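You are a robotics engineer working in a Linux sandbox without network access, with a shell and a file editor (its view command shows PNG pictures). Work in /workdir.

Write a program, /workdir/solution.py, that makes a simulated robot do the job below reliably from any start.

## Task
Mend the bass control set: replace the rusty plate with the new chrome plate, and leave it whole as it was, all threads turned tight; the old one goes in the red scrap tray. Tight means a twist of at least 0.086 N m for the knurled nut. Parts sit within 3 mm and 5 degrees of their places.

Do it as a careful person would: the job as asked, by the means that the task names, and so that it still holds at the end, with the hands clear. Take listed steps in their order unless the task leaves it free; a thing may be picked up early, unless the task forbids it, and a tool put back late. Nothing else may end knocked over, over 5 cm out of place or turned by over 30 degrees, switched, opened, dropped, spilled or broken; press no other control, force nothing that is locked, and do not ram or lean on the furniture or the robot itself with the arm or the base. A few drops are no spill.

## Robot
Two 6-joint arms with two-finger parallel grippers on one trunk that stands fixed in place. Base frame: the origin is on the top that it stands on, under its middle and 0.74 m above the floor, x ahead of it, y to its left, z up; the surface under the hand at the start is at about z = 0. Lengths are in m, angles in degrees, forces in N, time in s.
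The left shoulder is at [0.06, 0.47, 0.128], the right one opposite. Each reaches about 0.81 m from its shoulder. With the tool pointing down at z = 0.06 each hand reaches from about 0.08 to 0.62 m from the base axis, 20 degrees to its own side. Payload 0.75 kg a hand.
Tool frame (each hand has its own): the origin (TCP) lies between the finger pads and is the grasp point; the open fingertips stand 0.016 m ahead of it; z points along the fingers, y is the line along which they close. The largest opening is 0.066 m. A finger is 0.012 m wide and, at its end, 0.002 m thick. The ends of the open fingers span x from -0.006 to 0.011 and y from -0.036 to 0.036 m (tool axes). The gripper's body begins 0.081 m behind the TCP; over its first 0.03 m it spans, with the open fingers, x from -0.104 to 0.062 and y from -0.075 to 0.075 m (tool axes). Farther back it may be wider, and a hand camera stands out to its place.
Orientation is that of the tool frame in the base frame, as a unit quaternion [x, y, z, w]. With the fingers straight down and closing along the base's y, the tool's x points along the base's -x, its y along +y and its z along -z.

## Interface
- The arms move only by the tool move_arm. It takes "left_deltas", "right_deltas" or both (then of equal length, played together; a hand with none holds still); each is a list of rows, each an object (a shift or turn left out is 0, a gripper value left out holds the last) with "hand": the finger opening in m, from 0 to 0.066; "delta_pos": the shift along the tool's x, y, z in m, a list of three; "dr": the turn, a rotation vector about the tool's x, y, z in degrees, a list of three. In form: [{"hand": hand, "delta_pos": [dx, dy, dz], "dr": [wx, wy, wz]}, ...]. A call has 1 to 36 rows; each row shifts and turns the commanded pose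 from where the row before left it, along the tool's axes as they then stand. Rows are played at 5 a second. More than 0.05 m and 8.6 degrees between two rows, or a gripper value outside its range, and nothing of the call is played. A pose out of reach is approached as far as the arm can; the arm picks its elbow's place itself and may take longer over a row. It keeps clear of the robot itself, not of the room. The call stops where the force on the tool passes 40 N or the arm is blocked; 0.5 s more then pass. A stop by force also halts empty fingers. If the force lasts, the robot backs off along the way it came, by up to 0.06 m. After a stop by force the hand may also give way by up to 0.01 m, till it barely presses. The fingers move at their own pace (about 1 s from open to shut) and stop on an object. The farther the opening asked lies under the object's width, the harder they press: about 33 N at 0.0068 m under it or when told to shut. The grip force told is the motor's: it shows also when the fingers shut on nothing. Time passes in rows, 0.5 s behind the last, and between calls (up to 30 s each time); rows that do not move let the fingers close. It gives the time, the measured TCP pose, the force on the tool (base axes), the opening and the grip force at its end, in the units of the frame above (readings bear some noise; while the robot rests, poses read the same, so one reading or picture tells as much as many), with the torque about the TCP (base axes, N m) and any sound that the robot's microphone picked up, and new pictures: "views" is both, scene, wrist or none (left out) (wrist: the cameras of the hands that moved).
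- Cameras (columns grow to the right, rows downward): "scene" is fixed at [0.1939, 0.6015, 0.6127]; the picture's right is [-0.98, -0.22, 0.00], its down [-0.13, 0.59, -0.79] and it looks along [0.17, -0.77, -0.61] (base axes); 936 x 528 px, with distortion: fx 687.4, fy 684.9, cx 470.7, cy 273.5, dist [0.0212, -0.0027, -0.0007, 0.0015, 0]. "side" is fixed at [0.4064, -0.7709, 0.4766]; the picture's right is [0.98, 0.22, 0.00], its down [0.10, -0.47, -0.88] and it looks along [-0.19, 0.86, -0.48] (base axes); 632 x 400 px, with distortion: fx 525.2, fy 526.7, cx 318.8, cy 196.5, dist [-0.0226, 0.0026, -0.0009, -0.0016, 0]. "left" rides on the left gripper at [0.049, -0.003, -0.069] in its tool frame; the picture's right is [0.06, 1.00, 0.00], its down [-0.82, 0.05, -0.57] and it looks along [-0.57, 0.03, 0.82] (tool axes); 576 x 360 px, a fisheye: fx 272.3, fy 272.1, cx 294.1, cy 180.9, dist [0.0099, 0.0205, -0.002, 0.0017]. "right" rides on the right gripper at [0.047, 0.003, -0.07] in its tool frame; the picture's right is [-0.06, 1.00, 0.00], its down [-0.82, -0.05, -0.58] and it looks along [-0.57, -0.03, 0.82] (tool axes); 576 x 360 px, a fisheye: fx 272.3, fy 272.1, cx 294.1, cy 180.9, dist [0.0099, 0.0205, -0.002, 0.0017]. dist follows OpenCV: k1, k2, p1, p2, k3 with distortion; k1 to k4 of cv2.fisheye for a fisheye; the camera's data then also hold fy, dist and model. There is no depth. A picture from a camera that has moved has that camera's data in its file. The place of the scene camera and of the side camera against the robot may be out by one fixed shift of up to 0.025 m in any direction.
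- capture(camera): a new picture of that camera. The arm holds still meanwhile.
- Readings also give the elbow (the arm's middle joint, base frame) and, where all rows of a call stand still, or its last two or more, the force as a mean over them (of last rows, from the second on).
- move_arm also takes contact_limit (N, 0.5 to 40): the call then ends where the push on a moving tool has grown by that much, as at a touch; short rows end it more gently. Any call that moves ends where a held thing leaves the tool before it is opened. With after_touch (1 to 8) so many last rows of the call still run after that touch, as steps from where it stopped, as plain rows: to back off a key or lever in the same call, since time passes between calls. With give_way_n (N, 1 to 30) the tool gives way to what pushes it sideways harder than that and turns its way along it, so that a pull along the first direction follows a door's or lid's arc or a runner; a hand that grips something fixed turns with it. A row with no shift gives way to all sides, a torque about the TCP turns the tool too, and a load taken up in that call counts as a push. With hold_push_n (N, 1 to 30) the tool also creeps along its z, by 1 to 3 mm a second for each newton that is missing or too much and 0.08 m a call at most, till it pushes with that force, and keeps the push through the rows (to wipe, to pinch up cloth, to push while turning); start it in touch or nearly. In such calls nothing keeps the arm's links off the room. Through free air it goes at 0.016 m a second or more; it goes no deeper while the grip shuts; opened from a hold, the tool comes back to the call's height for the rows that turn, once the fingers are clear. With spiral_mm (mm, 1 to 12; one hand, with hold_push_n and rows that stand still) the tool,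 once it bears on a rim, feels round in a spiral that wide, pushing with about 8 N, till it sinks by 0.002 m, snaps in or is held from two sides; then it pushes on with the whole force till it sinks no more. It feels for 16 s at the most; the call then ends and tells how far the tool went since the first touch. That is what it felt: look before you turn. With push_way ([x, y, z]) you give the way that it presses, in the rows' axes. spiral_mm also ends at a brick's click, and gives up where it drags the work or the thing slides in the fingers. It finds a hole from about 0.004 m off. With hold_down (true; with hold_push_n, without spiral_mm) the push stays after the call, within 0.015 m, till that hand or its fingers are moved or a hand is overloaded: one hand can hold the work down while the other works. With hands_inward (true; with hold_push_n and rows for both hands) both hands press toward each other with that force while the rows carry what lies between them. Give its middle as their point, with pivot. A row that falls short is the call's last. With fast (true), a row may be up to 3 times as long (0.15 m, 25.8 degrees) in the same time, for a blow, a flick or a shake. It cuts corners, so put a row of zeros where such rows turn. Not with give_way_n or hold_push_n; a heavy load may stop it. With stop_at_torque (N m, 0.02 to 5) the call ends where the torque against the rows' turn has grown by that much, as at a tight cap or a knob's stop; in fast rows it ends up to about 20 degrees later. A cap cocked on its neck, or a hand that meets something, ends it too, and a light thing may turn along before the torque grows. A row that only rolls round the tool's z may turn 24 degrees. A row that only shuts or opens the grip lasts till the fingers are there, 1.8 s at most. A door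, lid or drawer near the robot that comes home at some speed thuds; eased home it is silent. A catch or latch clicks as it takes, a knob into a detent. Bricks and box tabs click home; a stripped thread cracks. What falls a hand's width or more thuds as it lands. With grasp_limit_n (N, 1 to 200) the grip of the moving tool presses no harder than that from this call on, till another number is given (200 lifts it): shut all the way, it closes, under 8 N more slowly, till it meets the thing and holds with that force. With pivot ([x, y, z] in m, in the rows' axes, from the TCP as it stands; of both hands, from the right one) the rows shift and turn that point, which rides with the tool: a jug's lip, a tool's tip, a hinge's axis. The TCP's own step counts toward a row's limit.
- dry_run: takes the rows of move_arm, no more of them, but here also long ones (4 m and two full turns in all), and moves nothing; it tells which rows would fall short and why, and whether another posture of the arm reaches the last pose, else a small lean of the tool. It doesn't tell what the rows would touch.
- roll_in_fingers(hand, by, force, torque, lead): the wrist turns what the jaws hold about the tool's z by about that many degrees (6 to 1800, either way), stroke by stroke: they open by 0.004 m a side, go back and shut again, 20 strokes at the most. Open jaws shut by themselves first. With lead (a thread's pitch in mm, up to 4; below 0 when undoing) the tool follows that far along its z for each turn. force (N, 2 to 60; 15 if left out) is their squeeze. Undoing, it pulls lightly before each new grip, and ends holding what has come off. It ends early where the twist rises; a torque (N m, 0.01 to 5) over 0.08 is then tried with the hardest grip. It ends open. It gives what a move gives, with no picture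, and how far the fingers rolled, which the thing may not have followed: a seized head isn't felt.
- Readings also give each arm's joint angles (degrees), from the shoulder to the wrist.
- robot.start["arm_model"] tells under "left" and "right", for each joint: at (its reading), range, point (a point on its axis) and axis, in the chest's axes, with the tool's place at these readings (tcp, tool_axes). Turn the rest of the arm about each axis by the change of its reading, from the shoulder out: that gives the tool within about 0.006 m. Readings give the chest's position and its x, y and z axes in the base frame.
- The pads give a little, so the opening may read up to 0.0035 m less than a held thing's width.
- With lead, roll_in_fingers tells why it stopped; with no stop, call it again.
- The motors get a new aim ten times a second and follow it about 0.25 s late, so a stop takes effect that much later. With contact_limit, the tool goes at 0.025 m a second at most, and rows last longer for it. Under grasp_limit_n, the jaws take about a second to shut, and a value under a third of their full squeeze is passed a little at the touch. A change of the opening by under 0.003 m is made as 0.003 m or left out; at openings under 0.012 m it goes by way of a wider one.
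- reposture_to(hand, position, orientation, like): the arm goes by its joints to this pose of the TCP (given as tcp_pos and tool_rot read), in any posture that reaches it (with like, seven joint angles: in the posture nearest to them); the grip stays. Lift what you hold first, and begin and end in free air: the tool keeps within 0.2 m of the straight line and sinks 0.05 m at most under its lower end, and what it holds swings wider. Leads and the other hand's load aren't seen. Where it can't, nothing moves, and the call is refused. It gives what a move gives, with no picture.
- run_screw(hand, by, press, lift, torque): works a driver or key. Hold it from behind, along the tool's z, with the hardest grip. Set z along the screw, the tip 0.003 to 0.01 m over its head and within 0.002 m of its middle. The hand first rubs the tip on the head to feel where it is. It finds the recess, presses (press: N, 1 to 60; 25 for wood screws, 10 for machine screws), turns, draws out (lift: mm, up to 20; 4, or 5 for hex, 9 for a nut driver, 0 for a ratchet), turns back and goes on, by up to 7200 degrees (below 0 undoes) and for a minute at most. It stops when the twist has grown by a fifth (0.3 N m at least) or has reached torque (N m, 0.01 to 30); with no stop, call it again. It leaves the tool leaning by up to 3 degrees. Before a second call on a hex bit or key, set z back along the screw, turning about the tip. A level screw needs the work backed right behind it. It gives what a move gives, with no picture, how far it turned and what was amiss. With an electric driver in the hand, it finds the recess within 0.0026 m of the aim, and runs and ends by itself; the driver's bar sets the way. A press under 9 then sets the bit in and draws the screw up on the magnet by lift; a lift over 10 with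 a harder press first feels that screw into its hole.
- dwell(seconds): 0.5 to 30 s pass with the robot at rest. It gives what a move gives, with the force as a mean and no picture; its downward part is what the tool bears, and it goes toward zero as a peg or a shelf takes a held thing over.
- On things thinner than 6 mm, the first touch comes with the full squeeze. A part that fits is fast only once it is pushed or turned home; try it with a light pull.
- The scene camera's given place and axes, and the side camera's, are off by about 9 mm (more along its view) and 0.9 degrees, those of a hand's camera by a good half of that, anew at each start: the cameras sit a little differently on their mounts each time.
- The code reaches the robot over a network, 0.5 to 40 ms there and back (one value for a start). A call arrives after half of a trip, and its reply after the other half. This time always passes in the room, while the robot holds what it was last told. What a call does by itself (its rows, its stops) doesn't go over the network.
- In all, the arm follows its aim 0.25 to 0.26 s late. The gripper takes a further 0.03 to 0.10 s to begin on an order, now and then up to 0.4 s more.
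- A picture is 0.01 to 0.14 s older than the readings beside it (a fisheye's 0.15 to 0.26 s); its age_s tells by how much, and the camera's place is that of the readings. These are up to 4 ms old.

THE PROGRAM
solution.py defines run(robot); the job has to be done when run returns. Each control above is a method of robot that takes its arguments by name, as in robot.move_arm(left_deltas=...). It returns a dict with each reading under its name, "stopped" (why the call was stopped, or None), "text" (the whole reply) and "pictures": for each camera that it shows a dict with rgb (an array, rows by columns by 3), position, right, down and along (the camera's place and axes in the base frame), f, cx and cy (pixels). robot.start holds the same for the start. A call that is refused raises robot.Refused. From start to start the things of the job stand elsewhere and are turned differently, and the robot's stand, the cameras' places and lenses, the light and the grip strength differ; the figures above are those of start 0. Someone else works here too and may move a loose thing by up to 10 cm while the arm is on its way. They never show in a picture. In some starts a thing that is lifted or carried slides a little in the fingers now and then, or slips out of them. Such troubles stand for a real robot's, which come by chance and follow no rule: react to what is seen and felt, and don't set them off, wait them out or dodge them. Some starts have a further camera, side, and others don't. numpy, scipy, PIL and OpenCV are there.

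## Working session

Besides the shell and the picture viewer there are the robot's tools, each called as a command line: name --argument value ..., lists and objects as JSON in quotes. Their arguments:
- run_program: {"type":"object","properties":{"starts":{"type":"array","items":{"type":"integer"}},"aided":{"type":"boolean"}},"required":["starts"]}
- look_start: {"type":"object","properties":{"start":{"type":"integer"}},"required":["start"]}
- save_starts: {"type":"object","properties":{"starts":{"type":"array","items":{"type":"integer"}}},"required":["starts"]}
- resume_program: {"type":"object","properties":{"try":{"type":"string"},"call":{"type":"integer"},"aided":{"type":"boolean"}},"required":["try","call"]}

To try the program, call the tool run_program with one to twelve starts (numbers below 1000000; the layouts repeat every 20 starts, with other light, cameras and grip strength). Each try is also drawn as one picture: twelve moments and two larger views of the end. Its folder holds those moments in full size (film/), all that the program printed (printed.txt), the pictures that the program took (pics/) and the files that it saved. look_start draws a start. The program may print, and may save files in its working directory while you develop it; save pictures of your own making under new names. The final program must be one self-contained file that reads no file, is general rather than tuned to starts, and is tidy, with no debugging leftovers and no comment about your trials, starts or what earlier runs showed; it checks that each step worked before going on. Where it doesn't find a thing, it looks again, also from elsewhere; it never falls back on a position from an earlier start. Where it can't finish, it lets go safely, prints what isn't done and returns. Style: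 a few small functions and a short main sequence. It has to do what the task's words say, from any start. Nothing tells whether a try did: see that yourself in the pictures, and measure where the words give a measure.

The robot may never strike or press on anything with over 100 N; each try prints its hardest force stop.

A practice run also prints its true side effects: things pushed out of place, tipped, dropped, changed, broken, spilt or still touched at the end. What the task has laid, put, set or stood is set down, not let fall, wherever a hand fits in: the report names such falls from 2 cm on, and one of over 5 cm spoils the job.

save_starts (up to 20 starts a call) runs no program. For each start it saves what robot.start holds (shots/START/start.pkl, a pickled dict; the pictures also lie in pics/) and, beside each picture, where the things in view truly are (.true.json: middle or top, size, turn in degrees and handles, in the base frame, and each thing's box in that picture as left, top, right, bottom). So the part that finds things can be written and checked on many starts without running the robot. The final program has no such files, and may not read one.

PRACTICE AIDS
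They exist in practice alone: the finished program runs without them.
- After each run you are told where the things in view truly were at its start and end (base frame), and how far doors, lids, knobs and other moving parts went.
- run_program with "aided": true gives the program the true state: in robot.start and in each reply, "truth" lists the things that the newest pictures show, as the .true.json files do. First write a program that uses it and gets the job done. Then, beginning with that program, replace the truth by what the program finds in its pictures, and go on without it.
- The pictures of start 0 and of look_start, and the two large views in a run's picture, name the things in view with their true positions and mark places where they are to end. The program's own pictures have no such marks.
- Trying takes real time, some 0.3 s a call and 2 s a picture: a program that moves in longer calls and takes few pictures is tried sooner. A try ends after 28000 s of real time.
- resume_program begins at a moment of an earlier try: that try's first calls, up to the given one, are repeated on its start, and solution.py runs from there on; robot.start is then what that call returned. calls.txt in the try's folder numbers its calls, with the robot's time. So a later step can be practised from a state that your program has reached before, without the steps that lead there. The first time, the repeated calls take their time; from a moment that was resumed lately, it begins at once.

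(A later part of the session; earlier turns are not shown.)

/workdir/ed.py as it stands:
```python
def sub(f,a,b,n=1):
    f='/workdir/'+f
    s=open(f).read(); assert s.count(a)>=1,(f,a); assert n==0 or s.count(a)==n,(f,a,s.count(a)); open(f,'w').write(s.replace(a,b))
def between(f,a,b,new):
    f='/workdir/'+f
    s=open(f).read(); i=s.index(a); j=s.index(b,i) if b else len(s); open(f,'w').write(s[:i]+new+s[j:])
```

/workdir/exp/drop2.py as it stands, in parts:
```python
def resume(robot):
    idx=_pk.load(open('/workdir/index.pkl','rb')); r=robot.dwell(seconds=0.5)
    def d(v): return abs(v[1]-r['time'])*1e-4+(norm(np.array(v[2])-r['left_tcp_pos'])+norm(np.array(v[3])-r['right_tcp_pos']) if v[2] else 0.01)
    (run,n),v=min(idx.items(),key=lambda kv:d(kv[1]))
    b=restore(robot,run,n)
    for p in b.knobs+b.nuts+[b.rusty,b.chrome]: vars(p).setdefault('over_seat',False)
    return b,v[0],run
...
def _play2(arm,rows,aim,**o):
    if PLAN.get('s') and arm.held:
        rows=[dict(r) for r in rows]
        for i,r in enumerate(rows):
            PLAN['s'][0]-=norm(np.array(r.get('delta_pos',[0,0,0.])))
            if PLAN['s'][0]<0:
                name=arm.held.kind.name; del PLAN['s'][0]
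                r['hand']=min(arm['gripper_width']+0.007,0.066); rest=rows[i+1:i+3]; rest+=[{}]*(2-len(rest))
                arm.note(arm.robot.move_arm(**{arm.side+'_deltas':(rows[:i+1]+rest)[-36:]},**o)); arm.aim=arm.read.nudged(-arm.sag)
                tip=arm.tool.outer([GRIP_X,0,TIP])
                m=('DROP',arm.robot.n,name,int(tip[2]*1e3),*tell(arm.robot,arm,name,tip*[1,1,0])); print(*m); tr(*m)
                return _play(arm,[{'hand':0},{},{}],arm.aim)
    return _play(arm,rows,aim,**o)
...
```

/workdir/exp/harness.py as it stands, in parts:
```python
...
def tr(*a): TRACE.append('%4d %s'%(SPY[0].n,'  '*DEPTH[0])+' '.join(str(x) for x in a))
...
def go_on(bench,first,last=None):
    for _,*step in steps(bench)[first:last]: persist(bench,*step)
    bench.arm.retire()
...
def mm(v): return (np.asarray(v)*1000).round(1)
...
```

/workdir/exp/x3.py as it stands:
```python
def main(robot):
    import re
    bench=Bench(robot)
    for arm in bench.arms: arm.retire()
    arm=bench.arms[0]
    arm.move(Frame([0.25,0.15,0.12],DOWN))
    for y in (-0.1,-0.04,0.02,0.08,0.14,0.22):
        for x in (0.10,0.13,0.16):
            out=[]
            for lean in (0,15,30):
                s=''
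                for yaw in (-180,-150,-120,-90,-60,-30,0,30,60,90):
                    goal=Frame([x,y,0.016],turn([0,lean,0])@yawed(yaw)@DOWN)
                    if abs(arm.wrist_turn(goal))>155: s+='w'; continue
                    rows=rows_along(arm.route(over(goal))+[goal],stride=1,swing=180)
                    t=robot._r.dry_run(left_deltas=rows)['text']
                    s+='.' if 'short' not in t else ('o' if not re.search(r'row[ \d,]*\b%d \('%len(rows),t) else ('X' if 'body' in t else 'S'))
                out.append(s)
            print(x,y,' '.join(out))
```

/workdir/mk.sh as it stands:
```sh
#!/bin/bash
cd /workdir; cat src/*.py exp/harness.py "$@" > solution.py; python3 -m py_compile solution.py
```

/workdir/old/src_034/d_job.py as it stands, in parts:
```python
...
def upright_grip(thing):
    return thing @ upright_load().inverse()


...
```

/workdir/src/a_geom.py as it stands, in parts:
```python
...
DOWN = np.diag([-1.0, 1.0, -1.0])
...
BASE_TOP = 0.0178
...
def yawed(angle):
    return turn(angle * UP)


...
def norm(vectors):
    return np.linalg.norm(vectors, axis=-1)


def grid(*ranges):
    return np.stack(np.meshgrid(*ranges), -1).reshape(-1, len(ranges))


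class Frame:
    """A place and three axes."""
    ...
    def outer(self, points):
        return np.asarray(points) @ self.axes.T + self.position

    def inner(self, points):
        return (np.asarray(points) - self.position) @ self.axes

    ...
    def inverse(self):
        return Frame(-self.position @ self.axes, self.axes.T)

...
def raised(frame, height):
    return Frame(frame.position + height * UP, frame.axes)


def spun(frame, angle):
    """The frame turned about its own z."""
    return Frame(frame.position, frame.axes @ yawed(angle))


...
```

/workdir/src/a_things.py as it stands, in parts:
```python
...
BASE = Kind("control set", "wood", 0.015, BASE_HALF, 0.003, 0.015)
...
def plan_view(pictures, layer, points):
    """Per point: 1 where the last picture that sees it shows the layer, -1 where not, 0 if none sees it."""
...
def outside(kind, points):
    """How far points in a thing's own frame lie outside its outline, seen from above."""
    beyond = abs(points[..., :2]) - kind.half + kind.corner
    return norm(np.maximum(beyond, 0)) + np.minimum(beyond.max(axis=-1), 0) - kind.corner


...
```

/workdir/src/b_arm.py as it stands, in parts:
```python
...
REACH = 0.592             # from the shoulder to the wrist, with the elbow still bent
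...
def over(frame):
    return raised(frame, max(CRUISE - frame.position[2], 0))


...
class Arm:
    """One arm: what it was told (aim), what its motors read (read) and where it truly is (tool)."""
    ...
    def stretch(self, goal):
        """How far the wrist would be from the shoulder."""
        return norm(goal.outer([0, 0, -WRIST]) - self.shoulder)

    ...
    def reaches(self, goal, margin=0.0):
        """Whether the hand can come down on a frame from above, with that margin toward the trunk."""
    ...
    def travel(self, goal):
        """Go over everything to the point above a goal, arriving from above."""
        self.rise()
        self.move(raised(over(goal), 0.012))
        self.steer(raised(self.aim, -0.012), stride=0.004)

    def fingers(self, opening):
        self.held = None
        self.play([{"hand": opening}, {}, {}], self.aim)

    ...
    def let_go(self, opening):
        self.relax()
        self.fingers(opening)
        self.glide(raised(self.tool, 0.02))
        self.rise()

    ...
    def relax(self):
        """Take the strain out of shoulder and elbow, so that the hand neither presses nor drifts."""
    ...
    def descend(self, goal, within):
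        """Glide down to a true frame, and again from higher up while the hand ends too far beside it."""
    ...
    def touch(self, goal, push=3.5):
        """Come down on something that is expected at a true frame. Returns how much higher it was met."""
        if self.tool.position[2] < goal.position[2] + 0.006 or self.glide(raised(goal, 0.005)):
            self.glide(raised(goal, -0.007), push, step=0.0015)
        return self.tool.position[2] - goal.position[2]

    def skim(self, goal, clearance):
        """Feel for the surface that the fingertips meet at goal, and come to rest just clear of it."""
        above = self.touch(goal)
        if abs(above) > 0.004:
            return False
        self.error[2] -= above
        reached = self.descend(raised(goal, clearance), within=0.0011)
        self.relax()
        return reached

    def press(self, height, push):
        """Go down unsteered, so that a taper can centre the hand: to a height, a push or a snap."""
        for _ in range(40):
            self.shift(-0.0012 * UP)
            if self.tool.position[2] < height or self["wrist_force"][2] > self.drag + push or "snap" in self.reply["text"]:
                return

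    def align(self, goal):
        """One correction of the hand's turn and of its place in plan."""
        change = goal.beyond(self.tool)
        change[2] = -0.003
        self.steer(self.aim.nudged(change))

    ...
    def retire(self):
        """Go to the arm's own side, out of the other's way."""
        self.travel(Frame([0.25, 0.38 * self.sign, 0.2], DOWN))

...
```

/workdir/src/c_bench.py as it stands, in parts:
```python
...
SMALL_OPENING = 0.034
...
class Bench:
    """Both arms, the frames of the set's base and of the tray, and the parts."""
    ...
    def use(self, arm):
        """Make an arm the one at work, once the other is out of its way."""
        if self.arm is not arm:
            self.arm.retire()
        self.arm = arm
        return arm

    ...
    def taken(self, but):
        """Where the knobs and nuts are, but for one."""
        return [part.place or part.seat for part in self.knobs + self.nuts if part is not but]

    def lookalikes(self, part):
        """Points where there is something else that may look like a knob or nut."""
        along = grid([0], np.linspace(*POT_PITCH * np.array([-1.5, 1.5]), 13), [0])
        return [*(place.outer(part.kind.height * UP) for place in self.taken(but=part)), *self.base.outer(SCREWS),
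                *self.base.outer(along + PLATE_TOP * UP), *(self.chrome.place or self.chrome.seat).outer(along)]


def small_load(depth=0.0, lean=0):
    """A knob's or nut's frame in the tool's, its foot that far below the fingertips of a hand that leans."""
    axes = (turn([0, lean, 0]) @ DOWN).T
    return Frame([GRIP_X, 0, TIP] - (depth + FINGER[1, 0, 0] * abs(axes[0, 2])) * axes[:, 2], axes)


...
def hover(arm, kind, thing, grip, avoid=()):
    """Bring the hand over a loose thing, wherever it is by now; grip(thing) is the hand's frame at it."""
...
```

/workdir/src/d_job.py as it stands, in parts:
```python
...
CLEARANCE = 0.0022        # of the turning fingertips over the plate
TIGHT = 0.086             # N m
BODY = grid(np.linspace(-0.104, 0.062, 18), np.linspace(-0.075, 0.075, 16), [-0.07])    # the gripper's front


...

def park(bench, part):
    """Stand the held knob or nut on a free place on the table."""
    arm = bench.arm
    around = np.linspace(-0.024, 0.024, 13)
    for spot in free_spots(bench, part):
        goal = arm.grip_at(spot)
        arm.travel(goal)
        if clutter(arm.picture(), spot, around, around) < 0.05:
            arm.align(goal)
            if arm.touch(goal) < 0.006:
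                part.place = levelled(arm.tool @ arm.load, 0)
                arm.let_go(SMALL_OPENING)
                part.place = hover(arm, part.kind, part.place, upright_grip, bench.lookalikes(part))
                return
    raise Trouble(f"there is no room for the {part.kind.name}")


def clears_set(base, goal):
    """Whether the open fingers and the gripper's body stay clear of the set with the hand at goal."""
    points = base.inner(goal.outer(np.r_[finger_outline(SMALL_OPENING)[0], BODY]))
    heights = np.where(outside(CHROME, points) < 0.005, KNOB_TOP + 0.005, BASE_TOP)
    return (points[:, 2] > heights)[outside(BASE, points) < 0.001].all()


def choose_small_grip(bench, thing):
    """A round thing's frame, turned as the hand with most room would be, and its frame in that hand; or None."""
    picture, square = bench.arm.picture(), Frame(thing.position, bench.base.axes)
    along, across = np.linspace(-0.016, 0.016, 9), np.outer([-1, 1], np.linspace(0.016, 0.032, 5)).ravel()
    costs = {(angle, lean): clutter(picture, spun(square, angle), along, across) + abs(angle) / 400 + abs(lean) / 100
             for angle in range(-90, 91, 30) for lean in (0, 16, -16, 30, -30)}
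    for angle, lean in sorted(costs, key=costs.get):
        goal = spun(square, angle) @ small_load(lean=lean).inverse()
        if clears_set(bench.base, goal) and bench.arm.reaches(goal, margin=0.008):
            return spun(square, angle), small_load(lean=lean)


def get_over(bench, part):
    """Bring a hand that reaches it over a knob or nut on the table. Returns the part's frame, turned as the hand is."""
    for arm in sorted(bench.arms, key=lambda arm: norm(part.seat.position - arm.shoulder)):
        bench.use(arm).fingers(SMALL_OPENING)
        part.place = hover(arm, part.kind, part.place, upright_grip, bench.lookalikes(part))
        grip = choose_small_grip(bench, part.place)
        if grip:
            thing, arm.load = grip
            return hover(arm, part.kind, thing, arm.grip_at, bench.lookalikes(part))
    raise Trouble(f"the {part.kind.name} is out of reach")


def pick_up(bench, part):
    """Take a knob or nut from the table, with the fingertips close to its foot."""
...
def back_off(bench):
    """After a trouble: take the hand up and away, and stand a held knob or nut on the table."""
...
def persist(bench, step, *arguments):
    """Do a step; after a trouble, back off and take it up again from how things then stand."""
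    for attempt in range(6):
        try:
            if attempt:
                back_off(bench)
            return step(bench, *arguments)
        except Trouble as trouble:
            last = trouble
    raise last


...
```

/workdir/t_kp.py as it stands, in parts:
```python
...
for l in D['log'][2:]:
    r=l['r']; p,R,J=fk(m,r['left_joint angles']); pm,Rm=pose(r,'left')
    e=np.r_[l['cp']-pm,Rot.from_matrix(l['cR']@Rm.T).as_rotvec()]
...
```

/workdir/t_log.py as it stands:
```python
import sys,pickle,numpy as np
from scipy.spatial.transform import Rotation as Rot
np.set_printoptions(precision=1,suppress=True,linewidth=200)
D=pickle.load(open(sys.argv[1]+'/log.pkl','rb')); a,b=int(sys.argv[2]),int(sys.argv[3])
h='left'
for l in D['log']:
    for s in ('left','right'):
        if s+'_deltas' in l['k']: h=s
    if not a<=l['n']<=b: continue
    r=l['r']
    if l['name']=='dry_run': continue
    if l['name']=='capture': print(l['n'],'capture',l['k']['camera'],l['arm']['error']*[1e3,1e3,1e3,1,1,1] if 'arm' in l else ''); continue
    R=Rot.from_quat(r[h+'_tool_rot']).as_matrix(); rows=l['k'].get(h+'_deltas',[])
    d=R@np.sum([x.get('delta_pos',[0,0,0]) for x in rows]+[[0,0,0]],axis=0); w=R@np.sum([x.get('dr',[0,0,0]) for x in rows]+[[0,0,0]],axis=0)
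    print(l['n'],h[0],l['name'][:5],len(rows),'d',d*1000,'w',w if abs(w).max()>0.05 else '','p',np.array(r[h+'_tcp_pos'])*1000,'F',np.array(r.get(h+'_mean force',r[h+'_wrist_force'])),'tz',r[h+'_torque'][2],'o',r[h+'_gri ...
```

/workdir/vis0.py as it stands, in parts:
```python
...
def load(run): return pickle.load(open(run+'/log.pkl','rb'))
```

View /workdir/pics/m1.png

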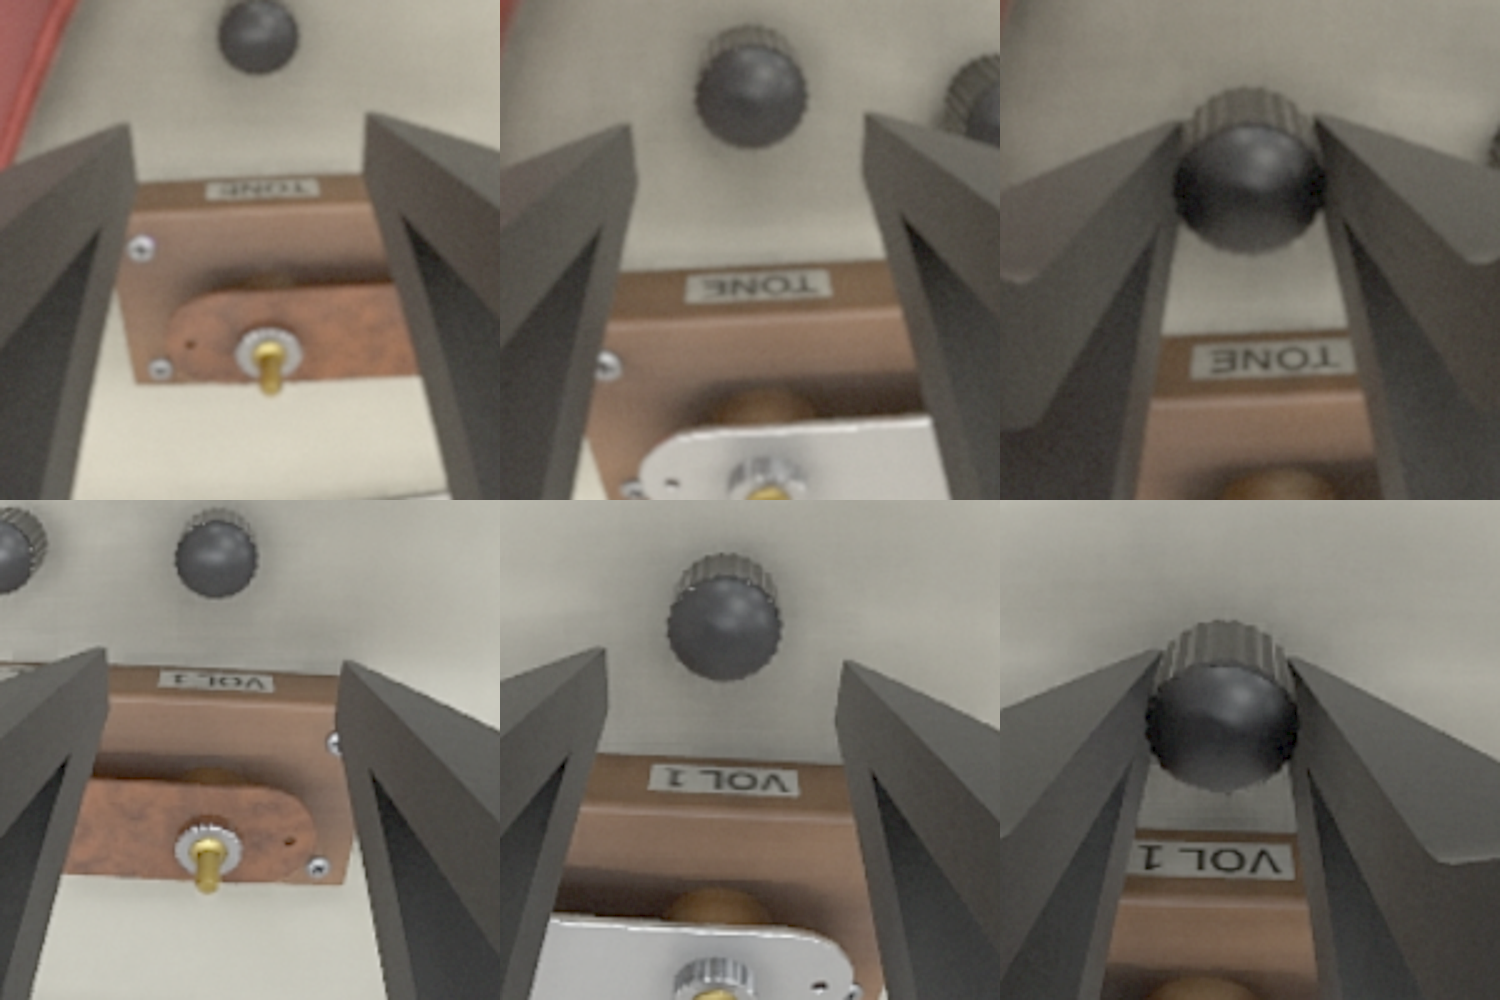

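```bash
cd /workdir && cat > exp/near.py <<'E'

def main(robot):
    arms=[Arm(robot,'left'),Arm(robot,'right')]
    for a in arms: a.retire()
    a=arms[0]; a.travel(Frame([0.25,0.15,0.1],DOWN))
    for lean in (0,16,30):
        print('lean',lean)
        for x in (0.13,0.115,0.10,0.085):
            out=[]
            for y in (-0.1,-0.05,0,0.05,0.1):
                s=''
                for yaw in range(-120,121,40):
                    g=Frame([x,y,0.002],yawed(yaw))@small_load(lean=lean).inverse()
                    s+='#' if a.reaches(g) else '.'
                out.append(s)
            print(x,' '.join(out))
E
./mk.sh exp/near.py
```

```text
(no output)
```

run_program --starts '[5]' --aided true

```text
start 5: the program ran to its end; ended at 18 s after 248 calls; force stops 0; side effects: none; picture: runs/048_start5/film.png
truly, at the start (base frame, m): chrome plate middle [0.319, 0.135, 0.019], turned -33.0 degrees; knurled nut middle [0.266, 0.012, 0.039], turned -90.0 degrees; dome knob middle [0.266, 0.012, 0.053], turned -90.0 degrees; knurled nut middle [0.266, -0.04, 0.039], turned -90.0 degrees; dome knob middle [0.266, -0.04, 0.053], turned -90.0 degrees; knurled nut middle [0.266, -0.092, 0.039], turned -90.0 degrees; dome knob middle [0.266, -0.092, 0.053], turned -90.0 degrees; rusty plate middle [0.266, -0.04, 0.035], turned -90.0 degrees; red scrap tray top [0.226, -0.277, 0.004], turned -87.0 degrees; leaflet middle [0.529, -0.047, 0.133], turned -86.0 degrees; plate rest middle [0.319, 0.135, 0.009], turned -123.0 degrees; scrap tray middle [0.226, -0.277, 0.014], turned -87.0 degrees; keeper bar middle [0.306, -0.48, 0.018], turned -90.0 degrees; keeper bar middle [0.251, -0.48, 0.018], turned -90.0 degrees; ribbed board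 middle [0.251, -0.48, 0.007], turned -90.0 degrees; ferrite bar middle [0.196, -0.48, 0.018], turned -90.0 degrees
truly, at the end (base frame, m): chrome plate middle [0.319, 0.135, 0.019], turned -33.0 degrees; knurled nut middle [0.266, 0.012, 0.039], turned -90.0 degrees; dome knob middle [0.266, 0.012, 0.053], turned -90.0 degrees; knurled nut middle [0.266, -0.04, 0.039], turned -90.0 degrees; dome knob middle [0.266, -0.04, 0.053], turned -90.0 degrees; knurled nut middle [0.266, -0.092, 0.039], turned -90.0 degrees; dome knob middle [0.266, -0.092, 0.053], turned -90.0 degrees; rusty plate middle [0.266, -0.04, 0.035], turned -90.0 degrees; red scrap tray top [0.226, -0.277, 0.004], turned -87.0 degrees; plate rest middle [0.319, 0.135, 0.009], turned -123.0 degrees; keeper bar middle [0.251, -0.48, 0.018], turned -90.0 degrees; ferrite bar middle [0.196, -0.48, 0.018], turned -90.0 degrees; keeper bar middle [0.306, -0.48, 0.018], turned -90.0 degrees; scrap tray middle [0.226, -0.277, 0.014], turned -87.0 degrees; ribbed board middle [0.251, -0.48, 0.007], turned -90.0 degrees; leaflet middle [0.529, -0.047, 0.133], turned -86.0 degrees
lean 0
0.13 ....... ....... ....... ....... .......
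0.115 ....... ....... ....... ....... .......
0.1 ....... ....... ....... ....... .......
0.085 ....... ....... ....... ....... .......
lean 16
0.13 ....... ...##.. ...##.. ..###.. ..###..
0.115 ....... ....... ...##.. ...##.. ..###..
0.1 ....... ....... ....... ...#... ...##..
0.085 ....... ....... ....... ....... ...#...
lean 30
0.13 ....#.. ...##.. ..###.. ..###.. ..###..
0.115 ....#.. ...##.. ..###.. ..###.. ..###..
0.1 ....#.. ...##.. ...##.. ..###.. ..###..
0.085 ....... ...##.. ...##.. ...##.. ..###..
calls 248 real 29
```

```bash
cd /workdir && python3 - <<'E'
from lg import *
D=pickle.load(open('runs/047_start65/log.pkl','rb'))
for l in D['log']:
    if 1414<=l['n']<=1430:
        r=l['r']
        if l['name']=='dry_run': print(l['n'],[(np.round(np.array(x['delta_pos'])*1e3).tolist(),np.round(x['dr']).tolist()) for x in l['k']['left_deltas']],'\n    ',r['text'][:420].replace('\n',' / '))
        elif l['name']!='capture': print(l['n'],l['name'],r['left_tcp_pos'],r['left_tool_rot'],r['left_joint angles'])
E
```

```text
1414 move_arm [0.2499, 0.3851, 0.194] [0.03, 0.999, 0.016, 0.036] [27.4, -30.6, 0.0, 125.1, -3.5, 82.7, 24.2]
1415 move_arm [0.1587, 0.1313, 0.1322] [0.032, 0.998, 0.023, 0.038] [76.6, 2.5, 0.0, 105.8, -5.1, 73.2, 74.4]
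1416 move_arm [0.16, 0.1248, 0.1239] [0.032, 0.999, 0.015, 0.041] [76.6, 3.6, 0.0, 106.1, -5.2, 70.9, 74.6]
1417 dwell [0.1599, 0.125, 0.1235] [0.032, 0.999, 0.016, 0.041] [76.6, 3.6, 0.0, 106.1, -5.2, 70.9, 74.6]
1419 dwell [0.16, 0.1253, 0.1233] [0.032, 0.999, 0.016, 0.041] [76.6, 3.6, 0.0, 106.2, -5.2, 70.9, 74.6]
1421 [([33.0, -97.0, 12.0], [0.0, -0.0, -0.0]), ([6.0, -4.0, 86.0], [0.0, 0.0, 0.0])] 
     left hand would fall short: row 1, 2 (row 1: the arm would meet the robot's body; short by 0.103 m and 0.0 degrees; no clear posture reaches the last pose from here; it does with the tool turned by [-20.0, 22.0, -1.0] degrees about the base axes)
1422 [([34.0, -98.0, 12.0], [0.0, -0.0, 30.0]), ([4.0, -7.0, 86.0], [0.0, 0.0, 0.0])] 
     left hand would fall short: row 1, 2 (row 1: the arm would meet the robot's body; short by 0.104 m and 29.0 degrees; no clear posture reaches the last pose from here; it does with the tool turned by [-25.0, 17.0, -2.0] degrees about the base axes)
1423 [([34.0, -95.0, 12.0], [0.0, -0.0, -30.0]), ([8.0, -0.0, 86.0], [0.0, 0.0, 0.0])] 
     left hand would fall short: row 1, 2 (row 1: the arm would meet the robot's body; short by 0.101 m and 30.0 degrees; no clear posture reaches the last pose from here; it does with the tool turned by [-13.0, 27.0, -1.0] degrees about the base axes)
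1424 [([35.0, -99.0, 12.0], [0.0, -0.0, 60.0]), ([-0.0, -8.0, 86.0], [0.0, 0.0, 0.0])] 
     left hand would fall short: row 1, 2 (row 1: the arm would meet the robot's body; short by 0.105 m and 59.0 degrees; no clear posture reaches the last pose from here; it does with the tool turned by [-13.0, 27.0, -1.0] degrees about the base axes)
1425 [([35.0, -95.0, 12.0], [0.0, -0.0, -60.0]), ([7.0, 4.0, 86.0], [0.0, 0.0, 0.0])] 
     left hand would fall short: row 1, 2 (row 1: the arm would meet the robot's body; short by 0.101 m and 60.0 degrees; no clear posture reaches the last pose from here; it does with the tool turned by [-25.0, 17.0, -2.0] degrees about the base axes)
1426 [([38.0, -97.0, 12.0], [-1.0, -16.0, -0.0]), ([29.0, -5.0, 79.0], [0.0, 0.0, 0.0])] 
     left hand would fall short: row 1, 2 (row 1: the arm would meet the robot's body; short by 0.105 m and 16.0 degrees; no clear posture reaches the last pose from here)
1427 [([18.0, -50.0, 6.0], [3.0, -2.0, 45.0]), ([-22.0, -48.0, 9.0], [-1.0, 4.0, 45.0]), ([-4.0, -6.0, 86.0], [0.0, 0.0, 0.0])] 
     left hand would fall short: row 1, 2, 3 (row 1: the arm would meet the robot's body; short by 0.053 m and 45.0 degrees; no clear posture reaches the last pose from here; it does with the tool turned by [2.0, 30.0, 1.0] degrees about the base axes)
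1428 [([38.0, -97.0, 12.0], [3.0, -16.0, 30.0]), ([27.0, -8.0, 80.0], [0.0, 0.0, 0.0])] 
     left hand would fall short: row 1, 2 (row 1: the arm would meet the robot's body; short by 0.104 m and 33.0 degrees; no clear posture reaches the last pose from here; it does with the tool turned by [-5.0, 29.0, -5.0] degrees about the base axes)
1429 [([37.0, -98.0, 12.0], [-5.0, -15.0, -30.0]), ([30.0, -2.0, 79.0], [0.0, 0.0, 0.0])] 
     left hand would fall short: row 1, 2 (row 1: the arm would meet the robot's body; short by 0.106 m and 35.0 degrees; no clear posture reaches the last pose from here)
1430 [([42.0, -98.0, 12.0], [-2.0, -30.0, -0.0]), ([47.0, -6.0, 69.0], [0.0, 0.0, 0.0])] 
     left hand would fall short: row 1, 2 (row 1: the arm would meet the robot's body; short by 0.107 m and 31.0 degrees; no clear posture reaches the last pose from here)
```

```bash
cd /workdir && python3 - <<'E'
from ed import *
sub('src/d_job.py','''TIGHT = 0.086             # N m
''','''TIGHT = 0.086             # N m
LEANS = 0, 16, -16, 30, -30, 40
''')
sub('src/d_job.py','''def park(bench, part):''','''def locate(bench, part):
    """Learn where a knob or nut stands on the table, from a hand over it that leans as far as it has to."""
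    def grip(thing):
        goals = [Frame(thing.position, bench.base.axes) @ small_load(lean=lean).inverse() for lean in LEANS]
        return next((goal for goal in goals if bench.arm.reaches(goal, margin=0.012)), goals[0])

    part.place = hover(bench.arm, part.kind, part.place, grip, bench.lookalikes(part))


def park(bench, part):''')
sub('src/d_job.py','''                part.place = hover(arm, part.kind, part.place, upright_grip, bench.lookalikes(part))
                return
''','''                return locate(bench, part)
''')
sub('src/d_job.py','''        part.place = hover(arm, part.kind, part.place, upright_grip, bench.lookalikes(part))
        grip =''','''        locate(bench, part)
        grip =''')
sub('src/d_job.py','for lean in (0, 16, -16, 30, -30)}','for lean in LEANS}')
E
cat mkindex.py; python3 mkindex.py 047; cat > exp/go.py <<'E'

def main(robot):
    bench,i,run=resume(robot); print(run,i)
    go_on(bench,i,i+1)
E
./mk.sh exp/drop2.py exp/go.py; grep -n "^ *[0-9]* >>" runs/047_start65/trace.txt | tail -14
```

```text
import glob,pickle,sys,os
idx=pickle.load(open('index.pkl','rb')) if os.path.exists('index.pkl') else {}
for run in sorted(glob.glob('runs/%s_start*'%sys.argv[1])):
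    D=pickle.load(open(run+'/log.pkl','rb')); name=run.split('/')[1]
    tops=[(int(l.split()[0]),l.split()[2]) for l in open(run+'/trace.txt') if l[5:7]=='>>'][1:]
    by={l['n']:l for l in D['log']}
    for i,(n,w) in enumerate(tops):
        m=n
        while by[m]['name'] in ('dry_run','capture'): m-=1
        r=by[m]['r']; idx[(name,n)]=(i,r.get('time'),tuple(r.get('left_tcp_pos',())),tuple(r.get('right_tcp_pos',())))
    print(name,' '.join('%d'%n for n,w in tops))
pickle.dump(idx,open('index.pkl','wb'))
047_start54 68 158 251 338 489 663 816 913 1036 1311 1572 1879 2010 2131
047_start55 68 159 247 334 485 636 793 901 1017 1273 1514 1727 1745 1830 1986 2109
047_start56 66 155 242 333 487 649 800 893 1015 1271 1513 1764 1878 2009
047_start57 68 158 248 334 494 645 797 891 997 1265 1510 1756 1890 2013
047_start58 68 160 246 329 479 628 779 887 1028 1281 1537 1781 1925 2059
047_start59 68 159 248 333 482 631 826 921 1035 1311 1550 1789 1944 2062
047_start60 66 156 239 330 493 648 797 892 1003 1255 1502 1764 1881 2015
047_start61 68 157 247 331 480 629 780 880 989 1237 1505 1746 1866 1989
047_start62 68 162 252 338 487 641 816 925 1032 1283 1548 1800 1930 2047
047_start63 68 158 247 332 498 651 806 901 1004 1064 1082 1377 1646 1892 2009 2136
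047_start64 68 160 249 341 489 641 823 936 1036 1275 1515 1793 1928 2044
047_start65 66 153 238 333 485 640 790 882 1073 1320 1350 1368 1442 1460 1517 1533 1590 1607 1664 1680
193: 790 >> carry rusty plate-44.1
210: 882 >> carry chrome plate-44.1
245:1073 >> fit_nut nut7.9
327:1320 >> fit_nut nut-44.1
338:1350 >> back_off
340:1368 >> fit_nut nut-44.1
393:1442 >> back_off
395:1460 >> fit_nut nut-44.1
444:1517 >> back_off
446:1533 >> fit_nut nut-44.1
496:1590 >> back_off
498:1607 >> fit_nut nut-44.1
547:1664 >> back_off
549:1680 >> fit_nut nut-44.1
```

```bash
cd /workdir && cat > exp/go.py <<'E'

def main(robot):
    bench,i,run=resume(robot); print(run,i)
    go_on(bench,9,10)
E
./mk.sh exp/drop2.py exp/go.py
```

```text
(no output)
```

resume_program --try "047_start65" --call 1368

```text
start 65: the program ran to its end; ended at 1766 s after 700 calls; force stops 0; side effects: none; picture: runs/049_start65/film.png
truly, at the start (base frame, m): chrome plate middle [0.319, 0.135, 0.019], turned -33.0 degrees; knurled nut middle [0.266, 0.012, 0.039], turned -90.0 degrees; dome knob middle [0.266, 0.012, 0.053], turned -90.0 degrees; knurled nut middle [0.266, -0.04, 0.039], turned -90.0 degrees; dome knob middle [0.266, -0.04, 0.053], turned -90.0 degrees; knurled nut middle [0.266, -0.092, 0.039], turned -90.0 degrees; dome knob middle [0.266, -0.092, 0.053], turned -90.0 degrees; rusty plate middle [0.266, -0.04, 0.035], turned -90.0 degrees; red scrap tray top [0.227, -0.277, 0.004], turned -87.0 degrees; plate rest middle [0.319, 0.135, 0.009], turned -123.0 degrees; leaflet middle [0.529, -0.047, 0.133], turned -86.0 degrees; scrap tray middle [0.227, -0.277, 0.014], turned -87.0 degrees; keeper bar middle [0.306, -0.48, 0.018], turned -90.0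 degrees; keeper bar middle [0.251, -0.48, 0.018], turned -90.0 degrees; ferrite bar middle [0.196, -0.48, 0.018], turned -90.0 degrees; ribbed board middle [0.251, -0.48, 0.007], turned -90.0 degrees
truly, at the end (base frame, m): chrome plate middle [0.266, -0.039, 0.035], turned -90.0 degrees; knurled nut middle [0.266, 0.012, 0.039], turned 155.0 degrees; dome knob middle [0.19, 0.061, 0.009], turned -89.0 degrees; knurled nut middle [0.118, 0.043, 0.003], turned -22.0 degrees; dome knob middle [0.189, -0.038, 0.009], turned -90.0 degrees; knurled nut middle [0.263, -0.171, 0.003], turned -23.0 degrees; dome knob middle [0.194, -0.09, 0.009], turned -90.0 degrees; rusty plate middle [0.229, -0.274, 0.005], turned -177.0 degrees; red scrap tray top [0.227, -0.276, 0.004], turned -87.0 degrees; keeper bar middle [0.251, -0.48, 0.018], turned -90.0 degrees; plate rest middle [0.319, 0.135, 0.009], turned -123.0 degrees; ferrite bar middle [0.196, -0.48, 0.018], turned -90.0 degrees; keeper bar middle [0.306, -0.48, 0.018], turned -90.0 degrees; scrap tray middle [0.227, -0.276, 0.014], turned -87.0 degrees; ribbed board middle [0.251, -0.48, 0.007], turned -90.0 degrees; pickup base middle [0.191, -0.66, 0.023], turned -90.0 degrees
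047_start65 11
1490 pick_up Trouble('the fingers did not get beside the nut')
1606 pick_up Trouble('the fingers did not get beside the nut')
1722 pick_up Trouble('the fingers did not get beside the nut')
1838 pick_up Trouble('the fingers did not get beside the nut')
1952 pick_up Trouble('the fingers did not get beside the nut')
2067 pick_up Trouble('the fingers did not get beside the nut')
END Trouble('the fingers did not get beside the nut')
calls 2067 real 147
```

```bash
cd /workdir && awk '$1<=1492' runs/049_start65/trace.txt | grep -v "fit_base\|correct\|\[dry\]" | cut -c1-200 | head -50; python3 t_log.py runs/049_start65 1455 1490 | cut -c1-150
```

```text
1370 >> fit_nut nut-44.1
1370   >> carry nut-44.1
1370     >> pick_up nut-44.1
1371       >> hover
1376         find nut r30 [222.9   8.4   0. ] [ 0.  0. -0.] d [29.6  3.2] s -0.38
1376         >> search
1392           find nut r140 [120.5  38.8   0. ] [ 0.  0. -0.] d [-72.8  33.6] s 0.81
1400         find nut r30 [121.3  38.8   0. ] [ 0.  0. -0.] d [0.8 0. ] s 0.90
1422       >> hover
1430         find nut r30 [118.9  45.2   0. ] [ 0.  0. -0.] d [-2.4  6.4] s 0.75
1450       >> hover
1454         find nut r30 [114.1  45.2   0. ] [ 0.   0.  30.1] d [-4.8  0. ] s 0.74
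1469       glide True miss [ 0.7  0.4 -0.4 -0.4  0.   0.1] l tip [114.8  45.4  37.1] F [-0. -1.  4.] w 33.6
1471       find nut r8 [112.5  44.4   0. ] [ 0.   0.  30.1] d [-1.6 -0.8] s 0.83
1471       fit_outline [112.8  44.7  -0. ] [-0.  -0.  30.1] d [ 0.3  0.4 -0.  -0.  -0.  -0. ] q 0.50
1481       glide True miss [-1.1  0.5 -0.4 -0.1  0.1  0. ] l tip [111.6  45.2   7.1] F [-1.  1.  3.] w 33.6
1490       glide False miss [ 0.4  0.2  1.7 -0.4  0.1 -0.1] l tip [113.1  44.9  -2.8] F [2. 2. 9.] w 34.0
1490       touch -5.3
1490       !! pick_up Trouble('the fingers did not get beside the nut')
1490 >> back_off
1455 l move_ 1 d [-5.7 -0.2 -3. ] w [0.2 0.3 0.3] p [129.3  52.9  98. ] F [ 2.4 -3.8  2.7] tz -0.18 o 0.0336
1456 l move_ 1 d [-2.4  0.1 -5. ] w  p [126.3  53.3  94.3] F [ 1.5 -1.4  3.2] tz -0.11 o 0.0336
1457 l move_ 1 d [-0.7 -0.1 -5. ] w [ 0.  -0.  -0.1] p [125.3  53.1  89.6] F [ 0.4 -1.7  4.1] tz 0.02 o 0.0336
1458 l move_ 1 d [-0.1  0.  -5. ] w [ 0.  -0.  -0.3] p [124.9  53.   85.1] F [ 0.7 -1.5  4.1] tz 0.04 o 0.0336
1459 l move_ 1 d [ 0.2  0.1 -5. ] w [ 0.  -0.  -0.2] p [124.5  52.6  80. ] F [ 1.4 -1.3  3.8] tz 0.03 o 0.0336
1460 l move_ 1 d [ 0.4  0.3 -5. ] w [ 0.  -0.  -0.1] p [124.3  53.2  74.7] F [ 1.7 -1.9  4.2] tz 0.02 o 0.0336
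1461 l move_ 1 d [ 0.5 -0.  -5. ] w  p [124.4  52.4  69.7] F [ 0.3 -3.1  4.3] tz -0.01 o 0.0336
1462 l move_ 1 d [ 0.5  0.4 -5. ] w [-0.   0.   0.1] p [124.1  52.9  65.1] F [-0.3 -2.8  4. ] tz 0.01 o 0.0336
1463 l move_ 1 d [ 0.6  0.2 -2.5] w [-0.   0.   0.1] p [124.2  52.4  63. ] F [ 0.2 -1.8  3.7] tz 0.05 o 0.0336
1464 l move_ 1 d [ 0.6  0.5 -2.5] w [-0.   0.   0.1] p [123.8  53.   60. ] F [ 0.4 -2.2  3.7] tz 0.02 o 0.0336
1465 l move_ 1 d [ 0.8  0.1 -2.5] w [-0.   0.   0.2] p [124.5  53.   57.1] F [-0.5 -1.9  3.8] tz 0.0 o 0.0336
1466 l move_ 1 d [ 0.4  0.1 -2.5] w [-0.   0.   0.1] p [125.6  53.5  55.3] F [ 0.  -3.2  3.7] tz 0.0 o 0.0336
1467 l move_ 1 d [-0.3 -0.2 -2.5] w  p [125.5  53.9  52. ] F [ 0.8 -2.4  4.2] tz 0.0 o 0.0336
1468 l move_ 1 d [-0.2 -0.4 -2.5] w [ 0.  -0.  -0.1] p [125.9  53.9  49.6] F [ 0.3 -2.1  3.5] tz -0.02 o 0.0336
1469 l move_ 1 d [-0.5 -0.4 -1.1] w [ 0.  -0.  -0.1] p [125.8  53.6  48.1] F [-0.4 -1.2  3.8] tz -0.02 o 0.0336
1470 l dwell 0 d [0. 0. 0.] w  p [125.7  53.7  47.9] F [ 0.4 -0.6  3.4] tz -0.03 o 0.0336
1471 capture left [-1.9 -2.8  1.3 -2.4  4.6  0. ]
1472 l move_ 1 d [-1.1 -0.6 -5. ] w [ 0.  -0.  -0.1] p [126.1  52.7  43.7] F [ 1.1 -2.5  4.4] tz 0.0 o 0.0336
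1473 l move_ 1 d [-1.3 -0.  -5. ] w [ 0.  -0.  -0.1] p [126.   52.9  37.6] F [ 0.3 -0.1  2.5] tz 0.03 o 0.0336
1474 l move_ 1 d [-1.3 -0.1 -2.5] w [ 0.  -0.  -0.2] p [124.3  52.1  35.5] F [ 0.7 -2.3  3.6] tz 0.01 o 0.0336
1475 l move_ 1 d [-0.3  0.4 -2.5] w [ 0.  -0.  -0.1] p [123.9  52.5  33.7] F [ 1.2 -2.1  4. ] tz 0.04 o 0.0336
1476 l move_ 1 d [-0.   0.1 -2.5] w [ 0.  -0.  -0.1] p [123.3  52.7  31.2] F [ 0.9 -0.6  2.9] tz -0.02 o 0.0336
1477 l move_ 1 d [ 0.3  0.  -2.5] w [-0.   0.   0.2] p [123.1  52.2  28.4] F [ 0.3 -1.6  4.3] tz -0.01 o 0.0336
1478 l move_ 1 d [ 0.4  0.3 -2.5] w [-0.   0.   0.3] p [122.2  52.3  26.2] F [ 0.3 -2.2  5. ] tz -0.09 o 0.0336
1479 l move_ 1 d [ 1.   0.3 -2.5] w [-0.   0.   0.1] p [122.   53.2  24. ] F [ 0.5 -2.6  3.8] tz -0.01 o 0.0336
1480 l move_ 1 d [ 1.1 -0.3 -2.5] w [-0.   0.   0.2] p [122.9  53.   21. ] F [ 0.9 -1.9  3.2] tz 0.01 o 0.0336
1481 l move_ 1 d [ 0.6 -0.1 -2.5] w  p [122.7  53.3  18.1] F [-1.   0.6  3.3] tz 0.02 o 0.0336
1482 l move_ 1 d [ 0.7 -0.3 -1.5] w  p [124.5  53.   16.8] F [ 0.1 -0.7  3.6] tz -0.01 o 0.0336
1483 l move_ 1 d [-0.4 -0.1 -1.5] w  p [124.5  53.   14.8] F [-0.2 -0.4  3.7] tz 0.0 o 0.0336
1484 l move_ 1 d [-0.4 -0.1 -1.5] w  p [124.7  52.7  14.6] F [ 0.7 -1.2  3.3] tz -0.04 o 0.0336
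1485 l move_ 1 d [-0.5  0.1 -1.5] w [ 0.  -0.  -0.1] p [125.   52.3  12.3] F [-0.4 -1.2  3. ] tz 0.01 o 0.0336
1486 l move_ 1 d [-0.7  0.3 -1.5] w [ 0.  -0.  -0.1] p [124.4  53.4  10.7] F [ 0.7 -3.4  3.4] tz -0.05 o 0.0336
1487 l move_ 1 d [-0.3 -0.4 -1.5] w [ 0.  -0.  -0.1] p [124.6  53.2   9.8] F [ 0.8 -3.2  3.5] tz -0.03 o 0.0336
1488 l move_ 1 d [-0.5 -0.2 -1.5] w [ 0.  -0.  -0.1] p [124.2  53.1   8.2] F [-0.2  3.4  5.7] tz 0.08 o 0.0338
1489 l move_ 1 d [-0.2 -0.2 -1.5] w  p [124.2  53.1   8.2] F [-0.1  2.9  6.9] tz 0.08 o 0.0338
1490 l move_ 1 d [-0.2 -0.2 -1.5] w  p [124.2  53.    8.2] F [1.8 1.7 9.2] tz -0.07 o 0.034
```

```bash
cd /workdir && python3 - <<'E'
from ed import *
sub('src/d_job.py','LEANS = 0, 16, -16, 30, -30, 40','LEANS = 0, 16, -16, 23, -23, 30, -30')
sub('src/d_job.py','[-0.07])    #','[-0.078])   #')
sub('src/d_job.py','KNOB_TOP + 0.005, BASE_TOP)','KNOB_TOP, BASE_TOP)')
between('src/b_arm.py','    def skim','    def press','''    def skim(self, goal, clearance):
        """Feel for the surface that the fingertips meet at goal, learn its height, and rest just clear of it."""
        above = self.touch(goal)
        if above < 0.009:
            self.error[2] -= above
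        reached = above < 0.004 and self.descend(raised(goal, clearance), within=0.0011)
        self.relax()
        return reached

''')
E
./mk.sh exp/drop2.py exp/go.py
```

```text
(no output)
```

resume_program --try "047_start65" --call 1368

```text
start 65: the program ran to its end; ended at 1822 s after 607 calls; force stops 0; side effects: none; picture: runs/050_start65/film.png
truly, at the start (base frame, m): chrome plate middle [0.319, 0.135, 0.019], turned -33.0 degrees; knurled nut middle [0.266, 0.012, 0.039], turned -90.0 degrees; dome knob middle [0.266, 0.012, 0.053], turned -90.0 degrees; knurled nut middle [0.266, -0.04, 0.039], turned -90.0 degrees; dome knob middle [0.266, -0.04, 0.053], turned -90.0 degrees; knurled nut middle [0.266, -0.092, 0.039], turned -90.0 degrees; dome knob middle [0.266, -0.092, 0.053], turned -90.0 degrees; rusty plate middle [0.266, -0.04, 0.035], turned -90.0 degrees; red scrap tray top [0.227, -0.277, 0.004], turned -87.0 degrees; plate rest middle [0.319, 0.135, 0.009], turned -123.0 degrees; leaflet middle [0.529, -0.047, 0.133], turned -86.0 degrees; scrap tray middle [0.227, -0.277, 0.014], turned -87.0 degrees; keeper bar middle [0.306, -0.48, 0.018], turned -90.0 degrees; keeper bar middle [0.251, -0.48, 0.018], turned -90.0 degrees; ferrite bar middle [0.196, -0.48, 0.018], turned -90.0 degrees; ribbed board middle [0.251, -0.48, 0.007], turned -90.0 degrees
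truly, at the end (base frame, m): chrome plate middle [0.266, -0.039, 0.035], turned -90.0 degrees; knurled nut middle [0.266, 0.012, 0.039], turned 155.0 degrees; dome knob middle [0.19, 0.061, 0.009], turned -89.0 degrees; knurled nut middle [0.266, -0.04, 0.039], turned 114.0 degrees; dome knob middle [0.189, -0.038, 0.009], turned -90.0 degrees; knurled nut middle [0.263, -0.171, 0.003], turned -23.0 degrees; dome knob middle [0.194, -0.09, 0.009], turned -90.0 degrees; rusty plate middle [0.229, -0.274, 0.005], turned -177.0 degrees; red scrap tray top [0.227, -0.276, 0.004], turned -87.0 degrees; keeper bar middle [0.251, -0.48, 0.018], turned -90.0 degrees; ferrite bar middle [0.196, -0.48, 0.018], turned -90.0 degrees; keeper bar middle [0.306, -0.48, 0.018], turned -90.0 degrees; scrap tray middle [0.227, -0.276, 0.014], turned -87.0 degrees; ribbed board middle [0.251, -0.48, 0.007], turned -90.0 degrees; plate rest middle [0.319, 0.135, 0.009], turned -123.0 degrees; pickup base middle [0.191, -0.66, 0.023], turned -90.0 degrees
047_start65 11
1510 start_nut Trouble('this grip does not bring the nut to its shaft')
1665 start_nut Trouble('this grip does not bring the nut to its shaft')
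calls 1974 real 165
```

```bash
cd /workdir && awk '$1<=1780' runs/050_start65/trace.txt | grep -v "fit_base\|correct\|\[dry\]" | cut -c1-170 | grep -v "glide True" | head -80
```

```text
1370 >> fit_nut nut-44.1
1370   >> carry nut-44.1
1370     >> pick_up nut-44.1
1371       >> hover
1376         find nut r30 [222.1  13.2   0. ] [ 0.  0. -0.] d [28.8  8. ] s -0.38
1376         >> search
1392           find nut r140 [120.5  38.8   0. ] [ 0.  0. -0.] d [-72.8  33.6] s 0.79
1400         find nut r30 [121.3  38.8   0. ] [ 0.  0. -0.] d [0.8 0. ] s 0.90
1431       >> hover
1439         find nut r30 [119.7  43.6   0. ] [ 0.  0. -0.] d [-1.6  4.8] s 0.72
1447       >> hover
1451         find nut r30 [119.7  41.2   0. ] [0.  0.  0.1] d [ 0.  -2.4] s 0.78
1467       find nut r8 [118.9  41.2   0. ] [0.  0.  0.1] d [-0.8  0. ] s 0.70
1467       fit_outline [118.2  41.   -0. ] [0.  0.  0.1] d [-0.7 -0.2 -0.   0.   0.  -0. ] q 0.40
1484       glide False miss [-0.4 -0.2  3.9 -0.7 -0.1  0.1] l tip [117.8  40.5  -1.8] F [ 1. -2.  8.] w 33.8
1484       touch -3.1
1500       grasp True l tip [118.3  41.4   2. ] F [-2.  6. -0.] w 14.6
1510       fit_outline [ 1.4  0.1 18. ] [ -0. -16.  -0.] d [-1.2  0.1  0.  -0.   0.  -0. ] q 0.64
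1510     >> start_nut nut-44.1
1510       !! start_nut Trouble('this grip does not bring the nut to its shaft')
1510 >> back_off
1510   >> park nut-44.1
1572     glide False miss [-1.1 -0.6  7.5  0.   0.   0.1] l tip [266.1  99.2   2.9] F [ 2. -3.  7.] w 14.6
1572     touch 0.5
1588     >> hover
1593       find nut r30 [270.3  96.1   0. ] [0.  0.  0.2] d [ 3.2 -3.2] s 0.95
1593 >> fit_nut nut-44.1
1593   >> carry nut-44.1
1593     >> pick_up nut-44.1
1596       >> hover
1597         [move_arm] right hand out of reach, approached as far as the arm can: row 16 (row 16: the arm is stretched; short by 0.011 m and 0.0 degrees)
1600         find nut r30 [269.5  95.3   0. ] [0.  0.  0.2] d [-0.8 -0.8] s 0.92
1603       >> hover
1608         find nut r30 [270.3  94.5   0. ] [ 0.   0.  30.1] d [ 0.8 -0.8] s 0.95
1625       find nut r8 [269.5  94.5   0. ] [ 0.   0.  30.1] d [-0.8  0. ] s 0.92
1625       fit_outline [269.9  94.4  -0. ] [-0.  -0.  30.1] d [ 0.3 -0.1 -0.  -0.  -0.   0. ] q 0.73
1641       glide False miss [-0.8  0.4  7.2  1.6 -0.7  0.2] r tip [269.3  95.3   1.6] F [0. 6. 7.] w 34.2
1641       touch 0.2
1656       grasp True r tip [270.3  93.    2. ] F [-1. -4. -0.] w 15.4
1665       fit_outline [ 3.8  0.  18. ] [ 0. 16. -0.] d [ 0.5  0.  -0.   0.   0.  -0. ] q 0.78
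1665     >> start_nut nut-44.1
1665       !! start_nut Trouble('this grip does not bring the nut to its shaft')
1665 >> back_off
1665   >> park nut-44.1
1713     glide False miss [ 0.1  0.1  7.8 -0.1 -0.4  0. ] r tip [ 221.1 -168.2    3. ] F [ 0. -1.  7.] w 15.4
1713     touch 0.8
1728     >> hover
1733       find nut r30 [ 218.4 -166.5    0. ] [0.  0.  0.1] d [-2.4  1.6] s 0.81
1733 >> fit_nut nut-44.1
1733   >> carry nut-44.1
1733     >> pick_up nut-44.1
1734       >> hover
1739         find nut r30 [ 218.4 -165.7    0. ] [0.  0.  0.1] d [0.  0.8] s 0.70
1742       >> hover
1746         find nut r30 [ 218.4 -166.5    0. ] [0.  0.  0.1] d [ 0.  -0.8] s 0.70
1762       find nut r8 [ 218.4 -165.7    0. ] [0.  0.  0.1] d [0.  0.8] s 0.82
1762       fit_outline [ 218.9 -166.    -0. ] [0.  0.  0.1] d [ 0.5 -0.2 -0.   0.   0.   0. ] q 0.58
1776       glide False miss [ 1.5  2.9  7.1 -0.  -0.   0.1] r tip [ 220.4 -163.     0.1] F [1. 3. 9.] w 34.0
1776       touch 0.1
```

```bash
cd /workdir && python3 - <<'E'
from ed import *
sub('src/d_job.py','''    for arm in sorted(bench.arms, key=lambda arm: norm(part.seat.position - arm.shoulder)):
''','''    def rank(arm):
        return arm.stretch(over(upright_grip(part.place))) > REACH, norm(part.seat.position - arm.shoulder)

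    for arm in sorted(bench.arms, key=rank):
''')
sub('src/d_job.py','for attempt in range(6):','for attempt in range(10):')
E
cat > exp/mover.py <<'E'

def fake_mover(bench,part,rng):
    global get_over
    home=part.place; base=bench.base
    views=bench.arms[0].views+bench.arms[1].views
    g=grid(np.linspace(-.017,.017,11),np.linspace(-.017,.017,11),[0]); g=g[norm(g)<0.0175]
    def room(spot,angle):
        pts=spun(spot,angle).outer(np.r_[g,grid(np.linspace(-.012,.012,5),[-.026,-.02,.02,.026],[0])])
        return (plan_view(bench.arm.views,'table',pts)<-0.5).mean()<0.03 and all(norm(pts-p.position*[1,1,0]).min()>0.012 for p in bench.taken(but=part))
    bench.arm.retire()
    for _ in range(300):
        d=rng.uniform(0.05,0.1); a=rng.uniform(0,2*np.pi)
        spot=Frame(home.position+d*np.array([np.cos(a),np.sin(a),0]),base.axes)
        if norm(spot.position)<0.1 or outside(BASE,base.inner(spot.position))<0.013: continue
        angles=[x for x in (0,30,-30,60,-60,90) if room(spot,x)]
        if not angles: continue
        opts=[(arm,x,lean) for lean in LEANS for x in angles[:2] for arm in sorted(bench.arms,key=lambda a:norm(a.shoulder-spot.position))]
        for arm,x,lean in opts:
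            L=small_load(lean=lean); G=[Frame(home.position,base.axes)@L.inverse(),spun(spot,x)@L.inverse()]
            if all(clears_set(base,q) for q in G) and all(arm.reaches(q,0.008) for q in G): break
        else: continue
        break
    else: return None
    keep=get_over
    def forced(bench,part):
        bench.use(arm).fingers(SMALL_OPENING); locate(bench,part); arm.load=L
        return hover(arm,part.kind,Frame(part.place.position,base.axes),arm.grip_at,bench.lookalikes(part))
    get_over=forced
    try: pick_up(bench,part)
    finally: get_over=keep
    goal=G[1]; arm.travel(goal); arm.align(goal); arm.touch(goal); arm.let_go(arm['gripper_width']+0.009); arm.retire()
    part.place=home
    return spot,lean
def main(robot):
    bench=Bench(robot); persist(bench,survey); rng=np.random.default_rng()
    go_on(bench,0,5)
    parts=bench.knobs+bench.nuts[1:]
    for k in range(5):
        part=parts[rng.integers(0,3) if k%2 else rng.integers(3,5)]
        try: r=fake_mover(bench,part,rng)
        except Trouble as e: print('mover failed',e); back_off(bench); continue
        if r is None: continue
        n=robot.n; m=('MOVED',n,part.kind.name,mm(r[0].position)[:2].round(),r[1]); print(*m); tr(*m)
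        persist(bench,carry,part,park)
    bench.arm.retire()
E
./mk.sh exp/mover.py
```

```text
(no output)
```

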